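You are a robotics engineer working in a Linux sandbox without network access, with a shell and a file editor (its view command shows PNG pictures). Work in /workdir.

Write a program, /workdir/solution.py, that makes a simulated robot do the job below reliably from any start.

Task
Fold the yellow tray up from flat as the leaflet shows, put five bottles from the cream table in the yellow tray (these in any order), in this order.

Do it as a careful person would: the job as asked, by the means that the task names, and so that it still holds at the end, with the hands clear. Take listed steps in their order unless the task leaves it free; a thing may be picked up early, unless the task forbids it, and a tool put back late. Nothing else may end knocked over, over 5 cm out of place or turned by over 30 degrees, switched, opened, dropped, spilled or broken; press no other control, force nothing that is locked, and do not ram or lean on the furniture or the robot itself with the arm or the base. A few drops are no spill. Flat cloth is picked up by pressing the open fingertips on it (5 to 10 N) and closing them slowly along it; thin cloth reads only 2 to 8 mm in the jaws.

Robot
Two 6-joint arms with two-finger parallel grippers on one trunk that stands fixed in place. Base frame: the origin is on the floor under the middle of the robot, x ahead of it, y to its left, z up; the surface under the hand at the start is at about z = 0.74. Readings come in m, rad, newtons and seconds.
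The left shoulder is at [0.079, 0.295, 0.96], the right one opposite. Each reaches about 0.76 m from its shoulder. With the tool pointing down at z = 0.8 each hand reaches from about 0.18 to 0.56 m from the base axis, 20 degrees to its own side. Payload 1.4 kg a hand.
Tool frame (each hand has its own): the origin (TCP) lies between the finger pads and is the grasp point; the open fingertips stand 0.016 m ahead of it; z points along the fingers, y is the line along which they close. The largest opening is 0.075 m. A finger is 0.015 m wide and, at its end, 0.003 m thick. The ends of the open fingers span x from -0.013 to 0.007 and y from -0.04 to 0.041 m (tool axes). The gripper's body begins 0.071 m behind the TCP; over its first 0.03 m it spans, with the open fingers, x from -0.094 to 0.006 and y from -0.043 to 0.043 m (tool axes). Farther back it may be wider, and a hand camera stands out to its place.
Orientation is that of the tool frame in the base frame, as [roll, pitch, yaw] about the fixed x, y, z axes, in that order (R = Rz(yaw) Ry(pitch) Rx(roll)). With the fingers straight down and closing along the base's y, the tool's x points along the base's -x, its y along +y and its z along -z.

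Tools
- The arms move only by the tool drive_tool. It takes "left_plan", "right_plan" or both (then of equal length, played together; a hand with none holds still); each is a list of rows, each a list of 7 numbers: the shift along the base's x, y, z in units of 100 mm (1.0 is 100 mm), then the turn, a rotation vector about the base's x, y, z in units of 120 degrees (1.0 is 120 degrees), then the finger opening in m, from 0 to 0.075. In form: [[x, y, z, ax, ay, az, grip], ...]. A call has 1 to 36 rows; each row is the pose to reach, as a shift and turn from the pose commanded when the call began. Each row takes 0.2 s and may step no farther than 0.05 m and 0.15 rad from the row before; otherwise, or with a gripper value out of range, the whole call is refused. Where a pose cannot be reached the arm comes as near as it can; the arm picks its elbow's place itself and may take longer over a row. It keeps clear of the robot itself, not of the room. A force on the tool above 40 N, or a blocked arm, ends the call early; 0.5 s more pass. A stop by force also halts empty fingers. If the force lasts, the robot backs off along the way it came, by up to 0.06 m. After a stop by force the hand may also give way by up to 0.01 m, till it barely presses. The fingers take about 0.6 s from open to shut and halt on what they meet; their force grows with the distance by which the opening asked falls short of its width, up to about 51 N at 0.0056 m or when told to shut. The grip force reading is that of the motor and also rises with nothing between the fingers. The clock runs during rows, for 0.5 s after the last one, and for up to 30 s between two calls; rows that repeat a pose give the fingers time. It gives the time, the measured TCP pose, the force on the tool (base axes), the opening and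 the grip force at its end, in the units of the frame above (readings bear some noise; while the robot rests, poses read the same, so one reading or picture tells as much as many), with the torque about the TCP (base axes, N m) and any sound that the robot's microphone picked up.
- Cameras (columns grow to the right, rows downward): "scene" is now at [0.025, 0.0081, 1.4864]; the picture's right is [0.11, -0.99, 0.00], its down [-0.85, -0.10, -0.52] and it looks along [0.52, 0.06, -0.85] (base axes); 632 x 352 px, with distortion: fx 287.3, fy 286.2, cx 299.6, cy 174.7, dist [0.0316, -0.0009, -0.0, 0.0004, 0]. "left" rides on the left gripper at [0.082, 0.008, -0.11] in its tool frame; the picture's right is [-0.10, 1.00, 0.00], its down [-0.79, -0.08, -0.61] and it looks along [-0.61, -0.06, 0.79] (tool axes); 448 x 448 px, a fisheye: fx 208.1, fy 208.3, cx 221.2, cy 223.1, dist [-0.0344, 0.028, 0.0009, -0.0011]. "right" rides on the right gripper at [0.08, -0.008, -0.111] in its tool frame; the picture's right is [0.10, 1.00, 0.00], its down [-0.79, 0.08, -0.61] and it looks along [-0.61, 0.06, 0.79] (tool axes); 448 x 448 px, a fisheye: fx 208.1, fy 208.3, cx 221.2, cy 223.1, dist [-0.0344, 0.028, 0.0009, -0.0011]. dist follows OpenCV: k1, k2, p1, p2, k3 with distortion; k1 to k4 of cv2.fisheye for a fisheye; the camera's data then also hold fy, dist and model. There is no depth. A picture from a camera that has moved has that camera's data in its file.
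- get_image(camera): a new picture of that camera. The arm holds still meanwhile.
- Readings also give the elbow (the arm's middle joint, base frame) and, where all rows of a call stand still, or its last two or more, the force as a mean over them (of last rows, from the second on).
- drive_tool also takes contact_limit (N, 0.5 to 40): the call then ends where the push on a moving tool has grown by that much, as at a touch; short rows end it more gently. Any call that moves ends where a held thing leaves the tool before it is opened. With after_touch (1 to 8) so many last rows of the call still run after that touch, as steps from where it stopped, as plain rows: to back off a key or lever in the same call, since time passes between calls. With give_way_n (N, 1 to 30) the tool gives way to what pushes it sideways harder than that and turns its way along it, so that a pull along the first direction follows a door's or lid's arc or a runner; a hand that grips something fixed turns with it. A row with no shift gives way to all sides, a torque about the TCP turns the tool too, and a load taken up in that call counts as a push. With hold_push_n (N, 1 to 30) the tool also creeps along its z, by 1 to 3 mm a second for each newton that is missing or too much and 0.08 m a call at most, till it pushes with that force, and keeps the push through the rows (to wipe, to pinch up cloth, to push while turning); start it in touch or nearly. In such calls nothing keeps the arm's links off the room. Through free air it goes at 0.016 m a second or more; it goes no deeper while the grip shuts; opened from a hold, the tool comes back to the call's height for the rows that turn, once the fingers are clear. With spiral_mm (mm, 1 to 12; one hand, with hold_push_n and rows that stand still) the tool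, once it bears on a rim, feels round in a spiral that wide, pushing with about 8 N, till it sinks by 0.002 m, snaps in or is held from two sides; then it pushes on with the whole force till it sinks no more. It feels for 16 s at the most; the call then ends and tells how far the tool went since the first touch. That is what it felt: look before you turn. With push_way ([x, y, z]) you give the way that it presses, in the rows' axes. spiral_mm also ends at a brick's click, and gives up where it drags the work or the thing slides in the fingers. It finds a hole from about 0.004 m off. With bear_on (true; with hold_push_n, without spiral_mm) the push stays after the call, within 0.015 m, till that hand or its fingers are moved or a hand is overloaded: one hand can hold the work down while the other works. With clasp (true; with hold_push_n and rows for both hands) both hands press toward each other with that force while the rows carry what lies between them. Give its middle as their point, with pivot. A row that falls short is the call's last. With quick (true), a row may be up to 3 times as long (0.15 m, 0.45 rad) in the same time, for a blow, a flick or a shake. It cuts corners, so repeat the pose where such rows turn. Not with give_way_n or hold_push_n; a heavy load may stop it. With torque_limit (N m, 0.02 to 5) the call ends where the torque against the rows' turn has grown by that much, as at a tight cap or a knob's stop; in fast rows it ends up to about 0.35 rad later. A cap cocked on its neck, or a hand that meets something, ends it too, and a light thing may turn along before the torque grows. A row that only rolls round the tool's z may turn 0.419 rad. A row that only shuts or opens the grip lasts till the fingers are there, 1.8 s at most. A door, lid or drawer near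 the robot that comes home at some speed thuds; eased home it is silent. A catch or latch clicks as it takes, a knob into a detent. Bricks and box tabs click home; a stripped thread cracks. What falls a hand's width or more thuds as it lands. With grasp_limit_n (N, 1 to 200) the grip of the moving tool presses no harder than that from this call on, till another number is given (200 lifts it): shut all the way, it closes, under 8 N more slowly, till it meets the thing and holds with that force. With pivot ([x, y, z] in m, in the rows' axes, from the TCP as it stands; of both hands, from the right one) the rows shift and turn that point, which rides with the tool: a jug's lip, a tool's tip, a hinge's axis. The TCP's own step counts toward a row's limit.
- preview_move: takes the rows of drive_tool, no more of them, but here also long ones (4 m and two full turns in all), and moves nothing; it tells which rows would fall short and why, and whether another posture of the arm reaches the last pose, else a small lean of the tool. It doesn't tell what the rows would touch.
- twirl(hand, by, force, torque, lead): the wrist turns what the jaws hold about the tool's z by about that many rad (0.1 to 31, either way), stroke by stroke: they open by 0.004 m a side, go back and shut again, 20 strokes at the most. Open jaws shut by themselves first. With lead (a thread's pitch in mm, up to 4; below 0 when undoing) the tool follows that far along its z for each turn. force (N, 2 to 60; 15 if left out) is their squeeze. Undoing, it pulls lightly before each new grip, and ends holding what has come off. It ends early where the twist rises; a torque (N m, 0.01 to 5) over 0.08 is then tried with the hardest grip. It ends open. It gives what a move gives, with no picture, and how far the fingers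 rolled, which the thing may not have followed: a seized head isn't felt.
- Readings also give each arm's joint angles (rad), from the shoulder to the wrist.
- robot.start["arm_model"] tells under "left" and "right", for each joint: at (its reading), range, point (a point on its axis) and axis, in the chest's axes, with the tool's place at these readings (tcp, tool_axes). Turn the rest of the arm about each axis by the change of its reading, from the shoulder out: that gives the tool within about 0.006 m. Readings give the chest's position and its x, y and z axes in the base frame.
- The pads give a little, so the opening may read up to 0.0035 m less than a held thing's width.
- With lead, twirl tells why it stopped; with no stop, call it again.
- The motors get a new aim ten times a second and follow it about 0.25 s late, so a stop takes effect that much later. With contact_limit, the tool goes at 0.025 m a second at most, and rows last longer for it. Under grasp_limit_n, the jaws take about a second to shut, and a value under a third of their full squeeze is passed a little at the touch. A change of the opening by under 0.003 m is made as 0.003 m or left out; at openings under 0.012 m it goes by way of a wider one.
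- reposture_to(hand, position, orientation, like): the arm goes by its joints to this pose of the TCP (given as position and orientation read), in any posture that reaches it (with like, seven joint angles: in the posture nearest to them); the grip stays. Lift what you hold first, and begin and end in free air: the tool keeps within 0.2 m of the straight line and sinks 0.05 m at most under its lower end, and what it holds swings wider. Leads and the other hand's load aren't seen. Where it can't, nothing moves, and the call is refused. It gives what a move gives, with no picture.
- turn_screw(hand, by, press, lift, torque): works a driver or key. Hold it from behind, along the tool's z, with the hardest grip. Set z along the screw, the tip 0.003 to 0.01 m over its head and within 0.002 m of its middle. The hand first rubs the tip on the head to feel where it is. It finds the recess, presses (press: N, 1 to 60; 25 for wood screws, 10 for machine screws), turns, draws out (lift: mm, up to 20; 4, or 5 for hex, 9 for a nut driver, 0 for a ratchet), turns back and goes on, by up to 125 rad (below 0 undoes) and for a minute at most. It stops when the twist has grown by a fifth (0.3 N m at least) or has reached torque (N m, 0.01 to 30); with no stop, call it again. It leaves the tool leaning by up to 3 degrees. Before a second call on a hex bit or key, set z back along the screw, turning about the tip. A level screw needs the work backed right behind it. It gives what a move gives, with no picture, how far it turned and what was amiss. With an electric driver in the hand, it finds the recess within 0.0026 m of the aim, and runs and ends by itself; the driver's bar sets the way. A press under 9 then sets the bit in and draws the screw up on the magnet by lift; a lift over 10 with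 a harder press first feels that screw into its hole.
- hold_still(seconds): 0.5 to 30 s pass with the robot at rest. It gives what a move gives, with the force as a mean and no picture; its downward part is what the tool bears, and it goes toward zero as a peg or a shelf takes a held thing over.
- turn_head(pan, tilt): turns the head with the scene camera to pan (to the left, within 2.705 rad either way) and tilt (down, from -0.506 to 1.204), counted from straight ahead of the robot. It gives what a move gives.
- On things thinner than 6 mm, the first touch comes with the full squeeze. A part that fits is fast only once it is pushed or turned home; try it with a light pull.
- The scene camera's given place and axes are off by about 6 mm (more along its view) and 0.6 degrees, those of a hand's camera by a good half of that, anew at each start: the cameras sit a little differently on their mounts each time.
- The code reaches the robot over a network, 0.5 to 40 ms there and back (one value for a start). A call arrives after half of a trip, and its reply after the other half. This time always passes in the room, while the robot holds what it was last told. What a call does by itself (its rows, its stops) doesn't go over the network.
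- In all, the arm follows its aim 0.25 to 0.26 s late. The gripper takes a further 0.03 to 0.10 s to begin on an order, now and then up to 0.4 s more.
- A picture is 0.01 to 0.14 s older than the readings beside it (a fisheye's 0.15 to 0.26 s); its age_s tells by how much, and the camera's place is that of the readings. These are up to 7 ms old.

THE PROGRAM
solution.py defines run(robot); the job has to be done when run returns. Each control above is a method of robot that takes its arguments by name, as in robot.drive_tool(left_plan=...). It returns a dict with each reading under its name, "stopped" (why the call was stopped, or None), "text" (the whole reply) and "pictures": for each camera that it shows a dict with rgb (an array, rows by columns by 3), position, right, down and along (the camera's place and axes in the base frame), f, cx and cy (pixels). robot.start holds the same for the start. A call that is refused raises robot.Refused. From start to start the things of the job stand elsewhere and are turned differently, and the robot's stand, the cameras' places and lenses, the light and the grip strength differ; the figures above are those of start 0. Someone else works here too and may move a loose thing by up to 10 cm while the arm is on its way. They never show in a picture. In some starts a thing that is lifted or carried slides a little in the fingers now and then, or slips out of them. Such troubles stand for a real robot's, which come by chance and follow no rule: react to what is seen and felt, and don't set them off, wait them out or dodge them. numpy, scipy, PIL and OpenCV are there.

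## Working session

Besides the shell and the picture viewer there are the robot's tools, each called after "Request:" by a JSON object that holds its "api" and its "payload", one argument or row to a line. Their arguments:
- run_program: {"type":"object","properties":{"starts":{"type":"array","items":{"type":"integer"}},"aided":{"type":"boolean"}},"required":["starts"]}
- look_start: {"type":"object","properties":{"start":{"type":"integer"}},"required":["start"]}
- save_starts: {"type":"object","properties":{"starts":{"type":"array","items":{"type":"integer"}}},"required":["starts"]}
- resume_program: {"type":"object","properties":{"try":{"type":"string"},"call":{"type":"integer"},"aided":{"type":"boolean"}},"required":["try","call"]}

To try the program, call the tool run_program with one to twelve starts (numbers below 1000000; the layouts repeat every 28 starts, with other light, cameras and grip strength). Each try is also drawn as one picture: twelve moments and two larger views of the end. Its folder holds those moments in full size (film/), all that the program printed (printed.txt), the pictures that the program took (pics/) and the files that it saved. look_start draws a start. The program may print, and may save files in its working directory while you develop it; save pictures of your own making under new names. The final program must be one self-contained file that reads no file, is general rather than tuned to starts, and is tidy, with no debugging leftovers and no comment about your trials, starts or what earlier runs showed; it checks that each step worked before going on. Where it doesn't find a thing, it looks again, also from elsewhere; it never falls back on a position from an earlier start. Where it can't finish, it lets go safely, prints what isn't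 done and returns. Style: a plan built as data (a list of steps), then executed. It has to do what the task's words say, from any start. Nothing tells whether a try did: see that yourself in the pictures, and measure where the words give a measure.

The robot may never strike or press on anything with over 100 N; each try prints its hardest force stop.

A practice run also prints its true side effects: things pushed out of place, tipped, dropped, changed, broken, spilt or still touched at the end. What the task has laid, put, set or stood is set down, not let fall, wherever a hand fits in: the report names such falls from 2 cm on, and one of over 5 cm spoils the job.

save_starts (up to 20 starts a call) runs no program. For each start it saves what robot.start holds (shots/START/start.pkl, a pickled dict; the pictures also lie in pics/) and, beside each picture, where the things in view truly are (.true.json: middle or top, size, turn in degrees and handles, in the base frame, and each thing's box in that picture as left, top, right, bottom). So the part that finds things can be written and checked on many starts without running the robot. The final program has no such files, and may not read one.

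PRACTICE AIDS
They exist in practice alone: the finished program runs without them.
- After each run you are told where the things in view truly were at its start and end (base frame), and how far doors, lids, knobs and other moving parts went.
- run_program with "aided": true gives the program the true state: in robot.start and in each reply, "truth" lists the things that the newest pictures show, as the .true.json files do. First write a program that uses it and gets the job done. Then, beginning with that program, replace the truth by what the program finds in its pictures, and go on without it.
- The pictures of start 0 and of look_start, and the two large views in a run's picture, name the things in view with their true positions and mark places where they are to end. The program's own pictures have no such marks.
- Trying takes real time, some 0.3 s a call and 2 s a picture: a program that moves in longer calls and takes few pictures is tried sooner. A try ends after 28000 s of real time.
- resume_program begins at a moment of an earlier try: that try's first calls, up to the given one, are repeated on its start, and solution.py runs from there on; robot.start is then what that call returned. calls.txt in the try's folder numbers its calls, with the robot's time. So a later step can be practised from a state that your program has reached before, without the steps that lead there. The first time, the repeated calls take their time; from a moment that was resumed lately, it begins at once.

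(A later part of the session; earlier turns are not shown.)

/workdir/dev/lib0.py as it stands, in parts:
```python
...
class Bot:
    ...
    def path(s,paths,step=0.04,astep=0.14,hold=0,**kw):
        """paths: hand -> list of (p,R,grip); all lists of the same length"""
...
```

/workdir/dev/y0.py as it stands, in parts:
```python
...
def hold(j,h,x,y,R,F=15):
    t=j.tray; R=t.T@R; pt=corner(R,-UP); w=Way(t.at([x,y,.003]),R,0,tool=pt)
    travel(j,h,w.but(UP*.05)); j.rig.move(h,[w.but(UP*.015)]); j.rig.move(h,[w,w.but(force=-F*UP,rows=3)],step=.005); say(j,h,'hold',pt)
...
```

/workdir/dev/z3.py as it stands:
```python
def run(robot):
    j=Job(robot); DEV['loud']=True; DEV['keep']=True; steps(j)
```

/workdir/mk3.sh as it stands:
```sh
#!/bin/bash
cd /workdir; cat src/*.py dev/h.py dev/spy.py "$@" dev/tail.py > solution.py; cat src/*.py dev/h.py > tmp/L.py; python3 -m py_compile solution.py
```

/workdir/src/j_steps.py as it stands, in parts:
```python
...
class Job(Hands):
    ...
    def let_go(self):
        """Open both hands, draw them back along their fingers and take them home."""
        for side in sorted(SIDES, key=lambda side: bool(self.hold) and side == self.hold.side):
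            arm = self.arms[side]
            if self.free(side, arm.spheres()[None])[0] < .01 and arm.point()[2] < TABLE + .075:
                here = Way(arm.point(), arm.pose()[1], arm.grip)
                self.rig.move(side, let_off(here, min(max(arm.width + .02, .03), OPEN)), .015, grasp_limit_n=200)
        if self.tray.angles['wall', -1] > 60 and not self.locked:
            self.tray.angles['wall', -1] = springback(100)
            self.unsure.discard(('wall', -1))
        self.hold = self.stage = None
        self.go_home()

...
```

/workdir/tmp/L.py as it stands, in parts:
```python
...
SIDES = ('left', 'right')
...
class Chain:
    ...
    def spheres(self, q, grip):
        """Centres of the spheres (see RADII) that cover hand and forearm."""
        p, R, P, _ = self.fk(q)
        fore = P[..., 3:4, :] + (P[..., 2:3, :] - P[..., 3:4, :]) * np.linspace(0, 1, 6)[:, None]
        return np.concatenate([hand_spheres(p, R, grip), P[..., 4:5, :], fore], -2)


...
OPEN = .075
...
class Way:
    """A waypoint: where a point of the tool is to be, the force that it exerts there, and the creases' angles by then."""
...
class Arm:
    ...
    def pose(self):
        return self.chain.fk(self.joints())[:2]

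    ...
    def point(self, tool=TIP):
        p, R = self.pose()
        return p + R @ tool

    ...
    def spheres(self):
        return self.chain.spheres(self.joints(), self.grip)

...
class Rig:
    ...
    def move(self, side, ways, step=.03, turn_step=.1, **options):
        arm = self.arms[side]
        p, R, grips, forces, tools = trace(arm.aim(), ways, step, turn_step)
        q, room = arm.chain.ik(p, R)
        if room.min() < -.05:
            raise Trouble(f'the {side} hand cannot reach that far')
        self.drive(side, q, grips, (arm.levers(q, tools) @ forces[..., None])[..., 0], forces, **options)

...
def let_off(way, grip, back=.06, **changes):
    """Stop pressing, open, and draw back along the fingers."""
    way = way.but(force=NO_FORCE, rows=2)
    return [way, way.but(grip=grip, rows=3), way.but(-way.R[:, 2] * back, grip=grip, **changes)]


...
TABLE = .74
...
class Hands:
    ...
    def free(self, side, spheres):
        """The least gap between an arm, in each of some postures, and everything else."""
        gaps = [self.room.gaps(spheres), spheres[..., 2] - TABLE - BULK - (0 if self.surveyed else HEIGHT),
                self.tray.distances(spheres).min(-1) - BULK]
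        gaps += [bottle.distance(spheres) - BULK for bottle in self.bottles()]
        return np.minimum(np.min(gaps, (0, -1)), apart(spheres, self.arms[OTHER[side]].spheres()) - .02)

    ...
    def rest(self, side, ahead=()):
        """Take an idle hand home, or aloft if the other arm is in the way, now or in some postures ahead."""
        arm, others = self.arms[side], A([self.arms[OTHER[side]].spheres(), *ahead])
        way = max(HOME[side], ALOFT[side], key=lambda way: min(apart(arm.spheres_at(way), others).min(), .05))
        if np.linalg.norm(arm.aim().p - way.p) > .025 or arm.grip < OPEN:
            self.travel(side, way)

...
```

```bash
cd /workdir && sed -n 255,292p src/h_moves.py; cat src/e_tray.py
```

```text
            gaps[members] = np.minimum(gaps[members], (distances - BULK[first:HAND, None])[:, counted].min(-1))
        self.own = gaps.min(1)


class Work:
    """A chosen way to do a move: its margin to everything fixed, its merit, and the spheres that the arm sweeps."""

    def __init__(self, choice, index, margin, merit, spheres):
        self.side, self.script, self.setting = choice.side, choice.script, choice.settings[index]
        self.margin, self.merit, self.spheres = margin, merit, spheres

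    def phases(self, tray, **changes):
        return self.script(tray.angles, **{**self.setting, **changes})


HAND_AT = {1: 'left', -1: 'right'}
UPRIGHT = {('wall', -1): 89, ('wall', 1): 82}


def ways_to_pin(shape, s, e):
    return Choice(HAND_AT[-e], pin, shape, [name for name in HINGES if name[0] in ('wall', 'ear')],
                  v=about_at(s * .04, s * A([0, .02, .04]), .02), u=about_at(-e * .05, -e * A([0, .05, .095, .14]), .005),
                  tilt=about_at(10, (0, 10, 25, 40), 4e-5), lean=about_at(e * 10, e * A([0, 10, 25]), 2e-5))


def ways_to_flick(shape, s, e):
    return Choice(HAND_AT[e], flick, shape, s=s, e=e, tilt=about_at(8, (-12, -5, 0, 8, 15, 22, 30), 1e-4))


def ways_to_stroke(shape, s, e):
    wall = shape['wall', s]
    tops = {top: 1e-4 * (90 - top) + 6e-4 * max(min(wall + 55, 80) - top, 0) for top in range(30, 91, 5) if top > wall + 25}
    return Choice(HAND_AT[e], stroke, shape, s=s, e=e, top=tops,
                  tilt=about_at(10, range(-30, 16, 5) if s > 0 else range(-15, 56, 5), 1e-5))


def ways_to_clamp(shape, e):
    """The hand at end e holds the near wall."""

# ---------------------------------------------------------------- the tray's pattern
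# Tray frame: origin under the floor's middle, x across (away from the robot), y along (to the left).
# s = -1 or 1 names the near or far long wall, e = -1 or 1 the right or left end.

CARD = .003
HALF_WIDTH, HALF_LENGTH = .069, .113        # the floor, to its creases
WALL, EAR_ROOT, EAR, OUTER, TOP, INNER = .0483, .110, .066, .0485, .0065, .047
FLAP = OUTER + TOP + INNER
CREASED, STANDING = 37, 70                  # a wall's angle from which it can be clamped, and can take its ears
TURNED_IN, LIFTED = 78, 25                  # the angles from which an ear and an end flap are ready for rolling
CURLED = 20                                 # the angle of an end's ridge from which it has been rolled before


def pattern():
    """Each panel's parent, hinge point, hinge axis and outline in the flat blank."""
    w, n, z = HALF_WIDTH, HALF_LENGTH, CARD / 2
    ridge, lip = n + OUTER, n + OUTER + TOP
    panels = {'floor': (None, None, None, A([(w, -n), (w, n), (-w, n), (-w, -n)]))}
    for s in (1, -1):
        outline = A([(w, -.1115), (w + WALL, -.1115), (w + WALL, .1115), (w, .1115)])
        panels['wall', s] = 'floor', A([s * w, 0, z]), -s * Y, outline * [s, 1]
        for e in (1, -1):
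            outline = A([(.1155, .110), (.113, .150), (.0997, .176), (.0765, .176), (.0727, .172), (.0727, .110)])
            panels['ear', s, e] = ('wall', s), A([0, e * EAR_ROOT, z]), e * X, outline * [s, e]
    for e in (1, -1):
        for name, parent, y0, y1, x0, x1 in (('outer', 'floor', n, ridge, .0705, .0705),
                                             ('top', ('outer', e), ridge, lip, .067, .067),
                                             ('inner', ('top', e), lip, lip + INNER, .0667, .0638)):
            panels[name, e] = parent, A([0, e * y0, z]), e * X, A([(x0, y0), (x1, y1), (-x1, y1), (-x0, y0)]) * [1, e]
    return panels


def hangs_on(name, hinge):
    return name == hinge or (name != 'floor' and hangs_on(PANELS[name][0], hinge))


PANELS = pattern()
NAMES = list(PANELS)
HINGES = NAMES[1:]
MOVES = {hinge: A([hangs_on(name, hinge) for name in NAMES]) for hinge in HINGES}
BOUNDS = np.hstack([[[*outline.min(0), 0], [*outline.max(0), CARD]] for *_, outline in PANELS.values()]).astype(np.float32)


def rim():
    """Points along the cut edges, creases and slots: place, outward direction, panel, whether cut."""
    cut = {'wall': (1,), 'ear': (0, 1, 2, 4), 'outer': (0, 2), 'top': (), 'inner': (0, 1, 2)}
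    bent = {'wall': (3,), 'ear': (5,), 'outer': (1, 3), 'top': (1, 3), 'inner': (3,)}
    rows = []
    for index, name in enumerate(HINGES, 1):
        outline = PANELS[name][3]
        for edge in cut[name[0]] + bent[name[0]]:
            a, b = outline[edge], outline[(edge + 1) % len(outline)]
            out = unit([b[1] - a[1], a[0] - b[0]])
            out *= np.sign(out @ (a - outline.mean(0)))
            count = max(2, round(np.linalg.norm(b - a) / .007))
            for f in (np.arange(count) + .7) / (count + .4):
                p = a + (b - a) * f
                on_tab = name[0] == 'inner' and edge == 1 and .021 < abs(p[0]) < .052
                if not on_tab:
                    rows.append(([*p, 0], [*out, 0], index, edge in cut[name[0]]))
    for s, e, x in itertools.product((1, -1), (1, -1), (.027, .036, .046)):
        rows.append(([s * x, e * .1045, 0], e * Y, 0, True))
    return [A(column) for column in zip(*rows)]


RIM = rim()


def end_shape(e, outer, top, inner):
    return {('outer', e): outer, ('top', e): top, ('inner', e): inner}


@functools.lru_cache(256)
def fold(angles):
    """Axes and origins of all panels in the tray frame."""
    out = {'floor': (np.eye(3), np.zeros(3))}
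    for name, angle in zip(HINGES, angles):
        parent, point, axis, _ = PANELS[name]
        (R, t), bend = out[parent], about(axis, angle)
        out[name] = R @ bend, t + R @ (point - bend @ point)
    return [A(column) for column in zip(*out.values())]


class Tray:
    """Where the tray is and how far each crease is folded (degrees)."""

    def __init__(self, centre, yaw, angles=None):
        self.centre, self.yaw = A(centre, float), yaw
        self.angles = {**dict.fromkeys(HINGES, 0.), **(angles or {})}

    @property
    def T(self):
        return about(UP, self.yaw)

    def folded(self, angles):
        return Tray(self.centre, self.yaw, {**self.angles, **angles})

    def rolled(self, e):
        return self.angles['outer', e] > 80 and self.angles['top', e] + self.angles['inner', e] > 150

    def at(self, p):
        return self.centre + A(p, float) @ self.T.T

    def local(self, p):
        return (p - self.centre) @ self.T

    def place(self, ways):
        """Waypoints given in the tray frame, in the base frame."""
        T = self.T
        return [way.but(p=self.centre + T @ way.p, R=T @ way.R, force=T @ way.force) for way in ways]

    def frames(self):
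        """Axes and origins of all panels in the base frame."""
        R, t = fold(tuple(self.angles[name] for name in HINGES))
        return self.T @ R, self.at(t)

    def outlines(self):
        """Each panel's corners in the base frame."""
        return [np.c_[outline, np.full(len(outline), CARD / 2)] @ R.T + t
                for (*_, outline), R, t in zip(PANELS.values(), *self.frames())]

    def rim(self):
        R, t = (part[RIM[2][::2]] for part in self.frames())
        return (R @ RIM[0][::2, :, None])[..., 0] + t

    def distances(self, points):
        """From each point to each panel."""
        R, t = self.frames()
        local = (points.reshape(-1, 3) @ np.hstack(R) - (t[:, None] @ R).ravel()).astype(np.float32)
        local -= np.clip(local, *BOUNDS)
        return np.sqrt(local ** 2 @ np.eye(len(R), dtype=np.float32).repeat(3, 0)).reshape(*points.shape[:-1], -1)


def cast(frames, eye, rays):
    """Distance along each ray to the first panel that it meets."""
    nearest = np.full(len(rays), np.inf)
    for (*_, outline), R, t in zip(PANELS.values(), *frames):
        o, d = (eye - t) @ R, rays @ R
        reach = (CARD * (o[2] > CARD / 2) - o[2]) / np.where(abs(d[:, 2]) < 1e-9, 1e-9, d[:, 2])
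        rel = (o[:2] + d[:, :2] * reach[:, None])[:, None] - outline
        edge = np.roll(outline, -1, 0) - outline
        turns = edge[:, 0] * rel[..., 1] - edge[:, 1] * rel[..., 0]
        hit = (reach > 0) & ((turns >= 0).all(1) | (turns <= 0).all(1))
        nearest[hit] = np.minimum(nearest, reach)[hit]
    return nearest
```

```bash
cd /workdir && cat > tmp/e.py <<'E'
import sys; sys.path.insert(0,'dev'); from ed import *
sub('src/j_steps.py','''        """Open both hands, draw them back along their fingers and take them home."""
        for side in sorted(SIDES, key=lambda side: bool(self.hold) and side == self.hold.side):
            arm = self.arms[side]
            if self.free(side, arm.spheres()[None])[0] < .01 and arm.point()[2] < TABLE + .075:
                here = Way(arm.point(), arm.pose()[1], arm.grip)
                self.rig.move(side, let_off(here, min(max(arm.width + .02, .03), OPEN)), .015, grasp_limit_n=200)
''','''        """Open each hand, draw it back along its fingers and take it home; one that is hindered tries again after the other."""
        for side in sorted(SIDES, key=lambda side: bool(self.hold) and side == self.hold.side) * 2:
            arm = self.arms[side]
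            with contextlib.suppress(Trouble):
                if self.free(side, arm.spheres()[None])[0] < .01 and arm.point()[2] < TABLE + .075:
                    here = Way(arm.point(), arm.pose()[1], arm.grip)
                    self.rig.move(side, let_off(here, min(max(arm.width + .02, .03), OPEN)), .015, grasp_limit_n=200)
                self.rest(side)
''')
E
python3 tmp/e.py && ./mk3.sh dev/z3.py && cat dev/dry.py && (timeout 500 python3 dev/dry.py 084_start21 > tmp/d1.txt 2>&1 & timeout 500 python3 dev/dry.py 084_start16 > tmp/d2.txt 2>&1; wait; tail -5 tmp/d1.txt tmp/d2.txt)
```

```text
# dry run of the planning from ck_0 checkpoints:  dry.py [-v] RUN...
exec(open('/workdir/dev/u.py').read())
V='-v' in sys.argv
class R:
    class Refused(Exception): pass
def dry(run,ck='0'):
    j=load(R(),run,ck); log=[]; S=dict(w=.003); j.heard=0; j.locked=set(); j.zone=np.zeros((0,4))
    fresh=Job.__new__(Job)
    def drive(side,path,grips,torques,forces,**k):
        a=j.arms[side]; a.goal=a.order=path[-1]; a.read=path[-1]-a.offset; a.heading=np.zeros(6); a.grip=grips[-1]; a.force=forces[-1]; a.width=max(a.grip,S['w'])
        g=apart(a.chain.spheres(A(path),A(grips)),j.arms[OTHER[side]].spheres()).min()
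        if g<0: log.append('ARMS%d'%(g*1000))
    j.rig.drive=drive; j.rig.wait=lambda s:0; j.rig.picture=lambda n:None; j.picture=lambda n:None
    def fit(c,h=()): j.unsure-=set(h); return True
    j.fit=fit; j.look=lambda *a,**k:None; j.count_bottles=lambda c:None; j.land=lambda side,way:j.go(side,[way]); j.push=lambda side,ways,l:j.go(side,ways)
    def inspect(): j.let_go(); log.append('|')
    j.inspect=inspect; globals()['refine']=lambda *a:1
    def approach(w):
        S['w']={'latch':.009,'roll_end':.009}.get(w.script.__name__,.003); Job.approach(j,w)
        log.append(w.script.__name__[:2]+(str(w.setting['top']) if 'top' in w.setting else '')+(':%d'%(w.margin*1000) if w.margin<.004 else ''))
        if V: print(w.side,w.script.__name__,w.setting,round(w.margin*1000))
    j.approach=approach
    def mb(w,b):
        S['w']=.037; f=b.foot.copy(); Job.move_bottle(j,w,b); log.append(('B' if w.setting['goal'][2]>0 else 'park')+w.side[0]+'t%d'%w.setting['tilt']+(':%d'%(w.margin*1000) if w.margin<.003 else ''))
        if V: print('bottle',f,b.foot,w.setting,round(w.margin*1000))
    j.move_bottle=mb
    def ph(e): Job.press_home(j,e); j.rig.clicked=True
    j.press_home=ph; j.rig.clicked=False
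    def slide(g,st):
        Job.slide(j,g,st); log.append('(%.2f %.2f %d)'%(*j.tray.centre[:2],j.tray.yaw))
    j.slide=slide
    t0=time.time(); head='(%.2f %.2f %d)'%(*j.tray.centre[:2],j.tray.yaw); bad=0
    while bad<3:
        try:
            for name,f,args in PLAN: getattr(j,f.__name__)(*args)
            break
        except Trouble as t:
            log.append('!!%s: %s!!'%(name,t)); bad+=1
            try: j.inspect()
            except Trouble as t: log.append('!!%s!!'%t)
    print(run,'OK' if not bad else 'BAD%d'%bad,'%ds'%(time.time()-t0),head,' '.join(log) if bad or V or '-l' in sys.argv else ' '.join(l for l in log if ':' in l or 'ARMS' in l or 'park' in l),flush=True); return j
if __name__=='__main__':
    names=[a for a in sys.argv[1:] if a[0]!='-']
    if names==['all']:
        d={int(r.split('start')[1])%28:os.path.basename(r) for r in runs() if os.path.exists(r+'/ck_0.pkl')}; names=[d[k] for k in sorted(d)]
    for r in names: dry(r)tail: option used in invalid context -- 5
```

```bash
cd /workdir && cat tmp/d1.txt tmp/d2.txt | cut -c1-400
```

```text
084_start21 OK 146s (0.52 0.03 20) parklt30 parklt42 parklt42 ARMS0 parkrt15 Blt30:-3
084_start16 OK 171s (0.47 0.26 -4) parklt15 parklt0 parklt30 parklt15 parkrt15 parklt15 parkrt42 Blt30:-1 parkrt42:1 parkrt0
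```

Request:
{"api": "run_program", "payload": {
  "starts": [24,27,54,47,28,29,30,31,32,33,34,35],
  "aided": true
}}

```text
start 24: the program ran to its end; ended at 989 s after 369 calls; force stops 1, the hardest at 40 N; side effects: none; picture: runs/091_start24/film.png
truly, at the start (base frame, m): yellow tray middle [0.45, 0.137, 0.741], turned -101.0 degrees; bottle middle [0.513, 0.458, 0.778], turned -32.0 degrees; yellow tray inside top [0.454, 0.136, 0.743], turned -101.0 degrees; bottle middle [0.386, 0.404, 0.778], turned -107.0 degrees; bottle middle [0.415, -0.172, 0.778], turned -176.0 degrees; bottle middle [0.666, 0.359, 0.778], turned 114.0 degrees; bottle middle [0.537, -0.192, 0.778], turned -89.0 degrees; yellow tray right front ear middle [0.333, 0.017, 0.741], turned to 0.0 degrees (shut 90.0, open 0.0); yellow tray left front ear middle [0.387, 0.293, 0.741], turned to 0.0 degrees (shut 90.0, open 0.0); yellow tray right inner wall middle [0.413, -0.051, 0.741], turned to 0.0 degrees (shut 90.0, open 0.0); yellow tray right wall top middle [0.418, -0.025, 0.741], turned to 0.0 degrees (shut 90.0, open 0.0); yellow tray right outer wall middle [0.424, 0.002, 0.741], turned to 0.0 degrees (shut 90.0, open 0.0); yellow tray front wall middle [0.359, 0.155, 0.741], turned to 0.0 degrees (shut 90.0, open 0.0); yellow tray left outer wall middle [0.477, 0.272, 0.741], turned to 0.0 degrees (shut 90.0, open 0.0); yellow tray left wall top middle [0.482, 0.299, 0.741], turned to 0.0 degrees (shut 90.0, open 0.0); yellow tray left inner wall middle [0.488, 0.325, 0.741], turned to 0.0 degrees (shut 90.0, open 0.0)
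truly, at the end (base frame, m): yellow tray middle [0.506, 0.113, 0.741], turned -94.0 degrees; bottle middle [0.537, 0.18, 0.781], turned -150.0 degrees; yellow tray inside top [0.51, 0.113, 0.743], turned -94.0 degrees; bottle middle [0.483, 0.176, 0.781], turned -130.0 degrees; bottle middle [0.475, 0.054, 0.781], turned 139.0 degrees; bottle middle [0.532, 0.041, 0.781], turned -105.0 degrees; bottle middle [0.507, 0.114, 0.781], turned 91.0 degrees; deer card middle [0.403, -0.352, 0.824], turned -90.0 degrees; fish card middle [0.465, -0.43, 0.824], turned -90.0 degrees; yellow tray left wall top middle [0.515, 0.223, 0.789], turned to 93.6 degrees (shut 90.0, open 0.0); yellow tray front wall middle [0.438, 0.119, 0.766], turned to 90.7 degrees (shut 90.0, open 0.0); yellow tray left outer wall middle [0.515, 0.226, 0.766], turned to 89.4 degrees (shut 90.0, open 0.0); yellow tray left inner wall middle [0.514, 0.219, 0.765], turned to 85.6 degrees (shut 90.0, open 0.0); car card middle [0.521, -0.508, 0.824], turned -90.0 degrees; yellow tray right wall top middle [0.498, 0.003, 0.79], turned to 89.6 degrees (shut 90.0, open 0.0); yellow tray right outer wall middle [0.497, 0.0, 0.766], turned to 89.4 degrees (shut 90.0, open 0.0)
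truly, parts that move: yellow tray right front ear turns from 90 (shut) to 0 (open) degrees: 0 at the start, 0 to 127.1 on the way, 89.6 at the end; yellow tray left front ear turns from 90 (shut) to 0 (open) degrees: 0 at the start, 0 to 130.7 on the way, 89.6 at the end; yellow tray right inner wall turns from 90 (shut) to 0 (open) degrees: 0 at the start, 0 to 97.7 on the way, 89.5 at the end; yellow tray right wall top turns from 90 (shut) to 0 (open) degrees: 0 at the start, 0 to 100.1 on the way, 89.6 at the end; yellow tray right outer wall turns from 90 (shut) to 0 (open) degrees: 0 at the start, 0 to 90.6 on the way, 89.4 at the end; yellow tray front wall turns from 90 (shut) to 0 (open) degrees: 0 at the start, 0 to 92.1 on the way, 90.7 at the end; yellow tray left outer wall turns from 90 (shut) to 0 (open) degrees: 0 at the start, 0 to 91 on the way, 89.4 at the end; yellow tray left wall top turns from 90 (shut) to 0 (open) degrees: 0 at the start, 0 to 98.3 on the way, 93.6 at the end

start 27: the program ran to its end; ended at 226 s after 88 calls; force stops 0; side effects: none; picture: runs/091_start27/film.png
truly, at the start (base frame, m): yellow tray middle [0.521, 0.018, 0.741], turned -105.0 degrees; bottle middle [0.628, 0.292, 0.778], turned 83.0 degrees; yellow tray inside top [0.525, 0.017, 0.743], turned -105.0 degrees; bottle middle [0.452, 0.256, 0.778], turned -97.0 degrees; bottle middle [0.713, -0.188, 0.778], turned -88.0 degrees; bottle middle [0.476, -0.24, 0.778], turned 150.0 degrees; bottle middle [0.556, 0.323, 0.778], turned 9.0 degrees; yellow tray right front ear middle [0.397, -0.094, 0.741], turned to 0.0 degrees (shut 90.0, open 0.0); yellow tray left front ear middle [0.468, 0.178, 0.741], turned to 0.0 degrees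 (shut 90.0, open 0.0); yellow tray right inner wall middle [0.473, -0.167, 0.741], turned to 0.0 degrees (shut 90.0, open 0.0); yellow tray right wall top middle [0.479, -0.141, 0.741], turned to 0.0 degrees (shut 90.0, open 0.0); yellow tray front wall middle [0.431, 0.042, 0.741], turned to 0.0 degrees (shut 90.0, open 0.0); yellow tray right outer wall middle [0.486, -0.115, 0.741], turned to 0.0 degrees (shut 90.0, open 0.0); yellow tray left outer wall middle [0.556, 0.152, 0.741], turned to 0.0 degrees (shut 90.0, open 0.0); yellow tray left wall top middle [0.563, 0.178, 0.741], turned to 0.0 degrees (shut 90.0, open 0.0); yellow tray left inner wall middle [0.569, 0.204, 0.741], turned to 0.0 degrees (shut 90.0, open 0.0)
truly, at the end (base frame, m): yellow tray middle [0.524, 0.024, 0.741], turned -105.0 degrees; bottle middle [0.628, 0.292, 0.778], turned 83.0 degrees; yellow tray inside top [0.528, 0.022, 0.743], turned -105.0 degrees; bottle middle [0.452, 0.256, 0.778], turned -97.0 degrees; bottle middle [0.713, -0.188, 0.778], turned -88.0 degrees; bottle middle [0.476, -0.24, 0.778], turned 150.0 degrees; bottle middle [0.556, 0.323, 0.778], turned 9.0 degrees; deer card middle [0.453, -0.452, 0.824], turned -90.0 degrees; yellow tray right front ear middle [0.417, -0.088, 0.77], turned to 36.4 degrees (shut 90.0, open 0.0); yellow tray left front ear middle [0.475, 0.181, 0.756], turned to 0.0 degrees (shut 90.0, open 0.0); yellow tray right inner wall middle [0.475, -0.162, 0.742], turned to -0.0 degrees (shut 90.0, open 0.0); yellow tray right wall top middle [0.482, -0.136, 0.742], turned to -0.0 degrees (shut 90.0, open 0.0); yellow tray front wall middle [0.439, 0.046, 0.757], turned to 39.8 degrees (shut 90.0, open 0.0); yellow tray right outer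 wall middle [0.489, -0.11, 0.742], turned to 0.2 degrees (shut 90.0, open 0.0); yellow tray left wall top middle [0.565, 0.183, 0.742], turned to -0.0 degrees (shut 90.0, open 0.0); fish card middle [0.515, -0.53, 0.824], turned -90.0 degrees
truly, parts that move: yellow tray right front ear turns from 90 (shut) to 0 (open) degrees: 0 at the start, 0 to 67.9 on the way, 36.4 at the end; yellow tray left front ear turns from 90 (shut) to 0 (open) degrees: 0 at the start, 0 to 0 on the way, 0 at the end; yellow tray right inner wall turns from 90 (shut) to 0 (open) degrees: 0 at the start, 0 to 0 on the way, -0 at the end; yellow tray right wall top turns from 90 (shut) to 0 (open) degrees: 0 at the start, 0 to 0 on the way, -0 at the end; yellow tray front wall turns from 90 (shut) to 0 (open) degrees: 0 at the start, 0 to 76.5 on the way, 39.8 at the end; yellow tray right outer wall turns from 90 (shut) to 0 (open) degrees: 0 at the start, 0 to 0.2 on the way, 0.2 at the end; yellow tray left outer wall turns from 90 (shut) to 0 (open) degrees: 0 at the start, 0 to 0.2 on the way, 0.2 at the end; yellow tray left wall top turns from 90 (shut) to 0 (open) degrees: 0 at the start, 0 to 0 on the way, -0 at the end

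start 54: the program ran to its end; ended at 665 s after 237 calls; force stops 6, the hardest at 40 N; side effects: stall tray is still touched; stall tray front is still touched; picture: runs/091_start54/film.png
truly, at the start (base frame, m): yellow tray middle [0.526, 0.186, 0.741], turned -80.0 degrees; bottle middle [0.513, 0.472, 0.778], turned -10.0 degrees; yellow tray inside top [0.53, 0.187, 0.743], turned -80.0 degrees; bottle middle [0.67, 0.447, 0.778], turned 94.0 degrees; bottle middle [0.405, 0.431, 0.778], turned -60.0 degrees; bottle middle [0.663, -0.014, 0.778], turned -76.0 degrees; bottle middle [0.438, -0.074, 0.778], turned -150.0 degrees; yellow tray right front ear middle [0.459, 0.032, 0.741], turned to 0.0 degrees (shut 90.0, open 0.0); yellow tray front wall middle [0.434, 0.17, 0.741], turned to 0.0 degrees (shut 90.0, open 0.0); yellow tray left front ear middle [0.412, 0.309, 0.741], turned to 0.0 degrees (shut 90.0, open 0.0); yellow tray right outer wall middle [0.549, 0.051, 0.741], turned to 0.0 degrees (shut 90.0, open 0.0); yellow tray right wall top middle [0.554, 0.024, 0.741], turned to 0.0 degrees (shut 90.0, open 0.0); yellow tray right inner wall middle [0.559, -0.003, 0.741], turned to 0.0 degrees (shut 90.0, open 0.0); yellow tray left outer wall middle [0.503, 0.322, 0.741], turned to 0.0 degrees (shut 90.0, open 0.0); yellow tray left wall top middle [0.498, 0.349, 0.741], turned to 0.0 degrees (shut 90.0, open 0.0); deer card middle [0.403, -0.302, 0.824], turned -90.0 degrees
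truly, at the end (base frame, m): yellow tray middle [0.449, 0.097, 0.742], turned -83.0 degrees; yellow tray inside top [0.453, 0.097, 0.743], turned -83.0 degrees; bottle middle [0.382, -0.168, 0.778], turned -173.0 degrees; bottle middle [0.663, -0.014, 0.778], turned -76.0 degrees; bottle middle [0.67, 0.447, 0.778], turned 94.0 degrees; yellow tray right back ear middle [0.539, -0.034, 0.764], turned to -0.1 degrees (shut 90.0, open 0.0); yellow tray left front ear middle [0.397, 0.203, 0.766], turned to 86.7 degrees (shut 90.0, open 0.0); yellow tray right wall top middle [0.468, -0.067, 0.742], turned to 0.3 degrees (shut 90.0, open 0.0); yellow tray front wall middle [0.379, 0.089, 0.766], turned to 87.3 degrees (shut 90.0, open 0.0); yellow tray right outer wall middle [0.465, -0.04, 0.742], turned to 0.0 degrees (shut 90.0, open 0.0); yellow tray right inner wall middle [0.471, -0.094, 0.742], turned to -0.0 degrees (shut 90.0, open 0.0); yellow tray left outer wall middle [0.433, 0.233, 0.742], turned to 0.9 degrees (shut 90.0, open 0.0); yellow tray left wall top middle [0.43, 0.26, 0.742], turned to -0.2 degrees (shut 90.0, open 0.0); yellow tray left back ear middle [0.48, 0.213, 0.77], turned to 85.8 degrees (shut 90.0, open 0.0); yellow tray right front ear middle [0.396, -0.051, 0.765], turned to 0.1 degrees (shut 90.0, open 0.0); yellow tray left inner wall middle [0.427, 0.287, 0.743], turned to 0.1 degrees (shut 90.0, open 0.0)
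truly, parts that move: yellow tray right front ear turns from 90 (shut) to 0 (open) degrees: 0 at the start, 0 to 0.2 on the way, 0.1 at the end; yellow tray front wall turns from 90 (shut) to 0 (open) degrees: 0 at the start, 0 to 91.9 on the way, 87.3 at the end; yellow tray left front ear turns from 90 (shut) to 0 (open) degrees: 0 at the start, 0 to 129.3 on the way, 86.7 at the end; yellow tray right outer wall turns from 90 (shut) to 0 (open) degrees: 0 at the start, -0.1 to 0.6 on the way, 0 at the end; yellow tray right wall top turns from 90 (shut) to 0 (open) degrees: 0 at the start, 0 to 0.4 on the way, 0.3 at the end; yellow tray right inner wall turns from 90 (shut) to 0 (open) degrees: 0 at the start, 0 to 0 on the way, -0 at the end; yellow tray left outer wall turns from 90 (shut) to 0 (open) degrees: 0 at the start, 0 to 1 on the way, 0.9 at the end; yellow tray left wall top turns from 90 (shut) to 0 (open) degrees: 0 at the start, -0.2 to 0.1 on the way, -0.2 at the end

start 47: the program ran to its end; ended at 916 s after 347 calls; force stops 0; side effects: none; picture: runs/091_start47/film.png
truly, at the start (base frame, m): yellow tray middle [0.431, 0.049, 0.741], turned 98.0 degrees; bottle middle [0.46, 0.326, 0.778], turned -20.0 degrees; yellow tray inside top [0.427, 0.049, 0.743], turned 98.0 degrees; bottle middle [0.596, 0.3, 0.778], turned 58.0 degrees; bottle middle [0.374, -0.218, 0.778], turned 150.0 degrees; bottle middle [0.341, 0.332, 0.778], turned -94.0 degrees; bottle middle [0.429, -0.296, 0.778], turned -58.0 degrees; yellow tray left back ear middle [0.359, -0.102, 0.741], turned to 0.0 degrees (shut 90.0, open 0.0); yellow tray right back ear middle [0.32, 0.176, 0.741], turned to 0.0 degrees (shut 90.0, open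 0.0); yellow tray right inner wall middle [0.404, 0.239, 0.741], turned to 0.0 degrees (shut 90.0, open 0.0); yellow tray right wall top middle [0.408, 0.213, 0.741], turned to 0.0 degrees (shut 90.0, open 0.0); yellow tray right outer wall middle [0.412, 0.185, 0.741], turned to 0.0 degrees (shut 90.0, open 0.0); yellow tray back wall middle [0.338, 0.036, 0.741], turned to 0.0 degrees (shut 90.0, open 0.0); yellow tray left outer wall middle [0.449, -0.087, 0.741], turned to 0.0 degrees (shut 90.0, open 0.0); yellow tray left wall top middle [0.453, -0.114, 0.741], turned to 0.0 degrees (shut 90.0, open 0.0); yellow tray left inner wall middle [0.457, -0.141, 0.741], turned to 0.0 degrees (shut 90.0, open 0.0)
truly, at the end (base frame, m): yellow tray middle [0.461, 0.046, 0.741], turned 94.0 degrees; bottle middle [0.441, -0.019, 0.781], turned 99.0 degrees; yellow tray inside top [0.457, 0.046, 0.743], turned 94.0 degrees; bottle middle [0.432, 0.105, 0.781], turned -80.0 degrees; bottle middle [0.48, 0.114, 0.781], turned -14.0 degrees; bottle middle [0.461, 0.046, 0.781], turned 58.0 degrees; bottle middle [0.495, -0.019, 0.781], turned -54.0 degrees; deer card middle [0.353, -0.452, 0.824], turned -90.0 degrees; yellow tray right wall top middle [0.453, 0.156, 0.789], turned to 93.9 degrees (shut 90.0, open 0.0); yellow tray right outer wall middle [0.453, 0.159, 0.766], turned to 89.4 degrees (shut 90.0, open 0.0); yellow tray right inner wall middle [0.454, 0.152, 0.765], turned to 85.2 degrees (shut 90.0, open 0.0); yellow tray back wall middle [0.393, 0.041, 0.766], turned to 90.7 degrees (shut 90.0, open 0.0); yellow tray left wall top middle [0.469, -0.064, 0.79], turned to 89.3 degrees (shut 90.0, open 0.0); fish card middle [0.415, -0.53, 0.824], turned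 -90.0 degrees; yellow tray left outer wall middle [0.47, -0.067, 0.766], turned to 89.4 degrees (shut 90.0, open 0.0); yellow tray left inner wall middle [0.469, -0.06, 0.766], turned to 89.9 degrees (shut 90.0, open 0.0)
truly, parts that move: yellow tray left back ear turns from 90 (shut) to 0 (open) degrees: 0 at the start, 0 to 100 on the way, 89.6 at the end; yellow tray right back ear turns from 90 (shut) to 0 (open) degrees: 0 at the start, 0 to 134.7 on the way, 89.6 at the end; yellow tray right inner wall turns from 90 (shut) to 0 (open) degrees: 0 at the start, 0 to 107.9 on the way, 85.2 at the end; yellow tray right wall top turns from 90 (shut) to 0 (open) degrees: 0 at the start, -0.1 to 99 on the way, 93.9 at the end; yellow tray right outer wall turns from 90 (shut) to 0 (open) degrees: 0 at the start, 0 to 90.7 on the way, 89.4 at the end; yellow tray back wall turns from 90 (shut) to 0 (open) degrees: 0 at the start, 0 to 92.1 on the way, 90.7 at the end; yellow tray left outer wall turns from 90 (shut) to 0 (open) degrees: 0 at the start, 0 to 90.6 on the way, 89.4 at the end; yellow tray left wall top turns from 90 (shut) to 0 (open) degrees: 0 at the start, 0 to 99.9 on the way, 89.3 at the end

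start 28: the program ran to its end; ended at 643 s after 261 calls; force stops 1, the hardest at 40 N; side effects: none; picture: runs/091_start28/film.png
truly, at the start (base frame, m): yellow tray middle [0.451, 0.109, 0.741], turned 118.0 degrees; bottle middle [0.394, 0.347, 0.778], turned -95.0 degrees; yellow tray inside top [0.448, 0.107, 0.743], turned 118.0 degrees; bottle middle [0.499, -0.203, 0.778], turned -56.0 degrees; bottle middle [0.438, 0.415, 0.778], turned -27.0 degrees; bottle middle [0.379, -0.2, 0.778], turned 156.0 degrees; yellow tray back wall middle [0.369, 0.065, 0.741], turned to 0.0 degrees (shut 90.0, open 0.0); yellow tray right back ear middle [0.305, 0.19, 0.741], turned to 0.0 degrees (shut 90.0, open 0.0); yellow tray left back ear middle [0.436, -0.058, 0.741], turned to 0.0 degrees (shut 90.0, open 0.0); yellow tray right wall top middle [0.374, 0.255, 0.741], turned to 0.0 degrees (shut 90.0, open 0.0); yellow tray right outer wall middle [0.387, 0.23, 0.741], turned to 0.0 degrees (shut 90.0, open 0.0); yellow tray right inner wall middle [0.362, 0.278, 0.741], turned to 0.0 degrees (shut 90.0, open 0.0); yellow tray left outer wall middle [0.516, -0.013, 0.741], turned to 0.0 degrees (shut 90.0, open 0.0); yellow tray right front ear middle [0.467, 0.276, 0.741], turned to 0.0 degrees (shut 90.0, open 0.0); yellow tray left wall top middle [0.529, -0.037, 0.741], turned to 0.0 degrees (shut 90.0, open 0.0); yellow tray left inner wall middle [0.541, -0.061, 0.741], turned to 0.0 degrees (shut 90.0, open 0.0)
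truly, at the end (base frame, m): yellow tray middle [0.459, 0.106, 0.741], turned 73.0 degrees; bottle middle [0.385, 0.375, 0.778], turned -93.0 degrees; yellow tray inside top [0.455, 0.107, 0.743], turned 73.0 degrees; bottle middle [0.499, -0.203, 0.778], turned -56.0 degrees; bottle middle [0.438, 0.415, 0.778], turned -27.0 degrees; bottle middle [0.624, 0.343, 0.778], turned 54.0 degrees; bottle middle [0.379, -0.2, 0.778], turned 156.0 degrees; yellow tray back wall middle [0.392, 0.126, 0.766], turned to 88.9 degrees (shut 90.0, open 0.0); yellow tray left back ear middle [0.389, 0.01, 0.765], turned to 86.5 degrees (shut 90.0, open 0.0); yellow tray left outer wall middle [0.42, -0.021, 0.756], turned to 36.5 degrees (shut 90.0, open 0.0); yellow tray left wall top middle [0.414, -0.042, 0.772], turned to 1.1 degrees (shut 90.0, open 0.0); yellow tray left front ear middle [0.464, -0.012, 0.766], turned to 86.4 degrees (shut 90.0, open 0.0); yellow tray left inner wall middle [0.408, -0.062, 0.789], turned to 1.2 degrees (shut 90.0, open 0.0); yellow tray front wall middle [0.526, 0.086, 0.766], turned to 87.7 degrees (shut 90.0, open 0.0); yellow tray right wall top middle [0.491, 0.212, 0.79], turned to 82.5 degrees (shut 90.0, open 0.0); yellow tray right inner wall middle [0.489, 0.208, 0.767], turned to 96.6 degrees (shut 90.0, open 0.0)
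truly, parts that move: yellow tray back wall turns from 90 (shut) to 0 (open) degrees: 0 at the start, 0 to 91.5 on the way, 88.9 at the end; yellow tray right back ear turns from 90 (shut) to 0 (open) degrees: 0 at the start, 0 to 129.4 on the way, 89.6 at the end; yellow tray left back ear turns from 90 (shut) to 0 (open) degrees: 0 at the start, 0 to 129.9 on the way, 86.5 at the end; yellow tray right wall top turns from 90 (shut) to 0 (open) degrees: 0 at the start, 0 to 99.3 on the way, 82.5 at the end; yellow tray right outer wall turns from 90 (shut) to 0 (open) degrees: 0 at the start, 0 to 90.9 on the way, 89.4 at the end; yellow tray right inner wall turns from 90 (shut) to 0 (open) degrees: 0 at the start, 0 to 107.6 on the way, 96.6 at the end; yellow tray left outer wall turns from 90 (shut) to 0 (open) degrees: 0 at the start, 0 to 38.6 on the way, 36.5 at the end; yellow tray right front ear turns from 90 (shut) to 0 (open) degrees: 0 at the start, -1.8 to 131.1 on the way, 89.6 at the end

start 29: the program ran to its end; ended at 902 s after 335 calls; force stops 0; side effects: none; picture: runs/091_start29/film.png
truly, at the start (base frame, m): yellow tray middle [0.394, 0.155, 0.741], turned -106.0 degrees; bottle middle [0.4, -0.096, 0.778], turned -172.0 degrees; yellow tray inside top [0.398, 0.154, 0.743], turned -106.0 degrees; bottle middle [0.333, -0.139, 0.778], turned -66.0 degrees; bottle middle [0.457, 0.503, 0.778], turned 117.0 degrees; bottle middle [0.379, 0.495, 0.778], turned 34.0 degrees; bottle middle [0.329, 0.424, 0.778], turned -64.0 degrees; yellow tray right front ear middle [0.267, 0.046, 0.741], turned to 0.0 degrees (shut 90.0, open 0.0); yellow tray right wall top middle [0.349, -0.003, 0.741], turned to 0.0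 degrees (shut 90.0, open 0.0); yellow tray right inner wall middle [0.341, -0.029, 0.741], turned to 0.0 degrees (shut 90.0, open 0.0); yellow tray right outer wall middle [0.356, 0.023, 0.741], turned to 0.0 degrees (shut 90.0, open 0.0); yellow tray left front ear middle [0.345, 0.316, 0.741], turned to 0.0 degrees (shut 90.0, open 0.0); yellow tray right back ear middle [0.444, -0.005, 0.741], turned to 0.0 degrees (shut 90.0, open 0.0); yellow tray left wall top middle [0.44, 0.314, 0.741], turned to 0.0 degrees (shut 90.0, open 0.0); yellow tray front wall middle [0.305, 0.181, 0.741], turned to 0.0 degrees (shut 90.0, open 0.0); yellow tray left outer wall middle [0.433, 0.287, 0.741], turned to 0.0 degrees (shut 90.0, open 0.0)
truly, at the end (base frame, m): yellow tray middle [0.418, 0.124, 0.741], turned -81.0 degrees; bottle middle [0.385, 0.181, 0.781], turned -84.0 degrees; yellow tray inside top [0.422, 0.125, 0.743], turned -81.0 degrees; bottle middle [0.455, 0.061, 0.781], turned -136.0 degrees; bottle middle [0.403, 0.056, 0.781], turned -88.0 degrees; bottle middle [0.417, 0.118, 0.781], turned 135.0 degrees; bottle middle [0.437, 0.184, 0.781], turned 47.0 degrees; deer card middle [0.303, -0.302, 0.824], turned -90.0 degrees; fish card middle [0.365, -0.38, 0.824], turned -90.0 degrees; yellow tray left wall top middle [0.401, 0.233, 0.789], turned to 94.1 degrees (shut 90.0, open 0.0); yellow tray left outer wall middle [0.401, 0.236, 0.766], turned to 89.4 degrees (shut 90.0, open 0.0); yellow tray left inner wall middle [0.402, 0.229, 0.765], turned to 85.1 degrees (shut 90.0, open 0.0); yellow tray front wall middle [0.35, 0.114, 0.766], turned to 90.7 degrees (shut 90.0, open 0.0); car card middle [0.421, -0.458, 0.824], turned -90.0 degrees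; yellow tray back wall middle [0.487, 0.135, 0.766], turned to 89.4 degrees (shut 90.0, open 0.0); yellow tray right wall top middle [0.435, 0.015, 0.789], turned to 90.8 degrees (shut 90.0, open 0.0)
truly, parts that move: yellow tray right front ear turns from 90 (shut) to 0 (open) degrees: 0 at the start, 0 to 129.3 on the way, 89.6 at the end; yellow tray right wall top turns from 90 (shut) to 0 (open) degrees: 0 at the start, 0 to 100.1 on the way, 90.8 at the end; yellow tray right inner wall turns from 90 (shut) to 0 (open) degrees: 0 at the start, 0 to 110.6 on the way, 88.4 at the end; yellow tray right outer wall turns from 90 (shut) to 0 (open) degrees: 0 at the start, 0 to 90.6 on the way, 89.4 at the end; yellow tray left front ear turns from 90 (shut) to 0 (open) degrees: 0 at the start, 0 to 137.8 on the way, 89.6 at the end; yellow tray right back ear turns from 90 (shut) to 0 (open) degrees: 0 at the start, -1.1 to 135.5 on the way, 89.6 at the end; yellow tray left wall top turns from 90 (shut) to 0 (open) degrees: 0 at the start, 0 to 99.2 on the way, 94.1 at the end; yellow tray front wall turns from 90 (shut) to 0 (open) degrees: 0 at the start, 0 to 91.9 on the way, 90.7 at the end

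start 30: the program ran to its end; ended at 713 s after 256 calls; force stops 1, the hardest at 40 N; side effects: none; picture: runs/091_start30/film.png
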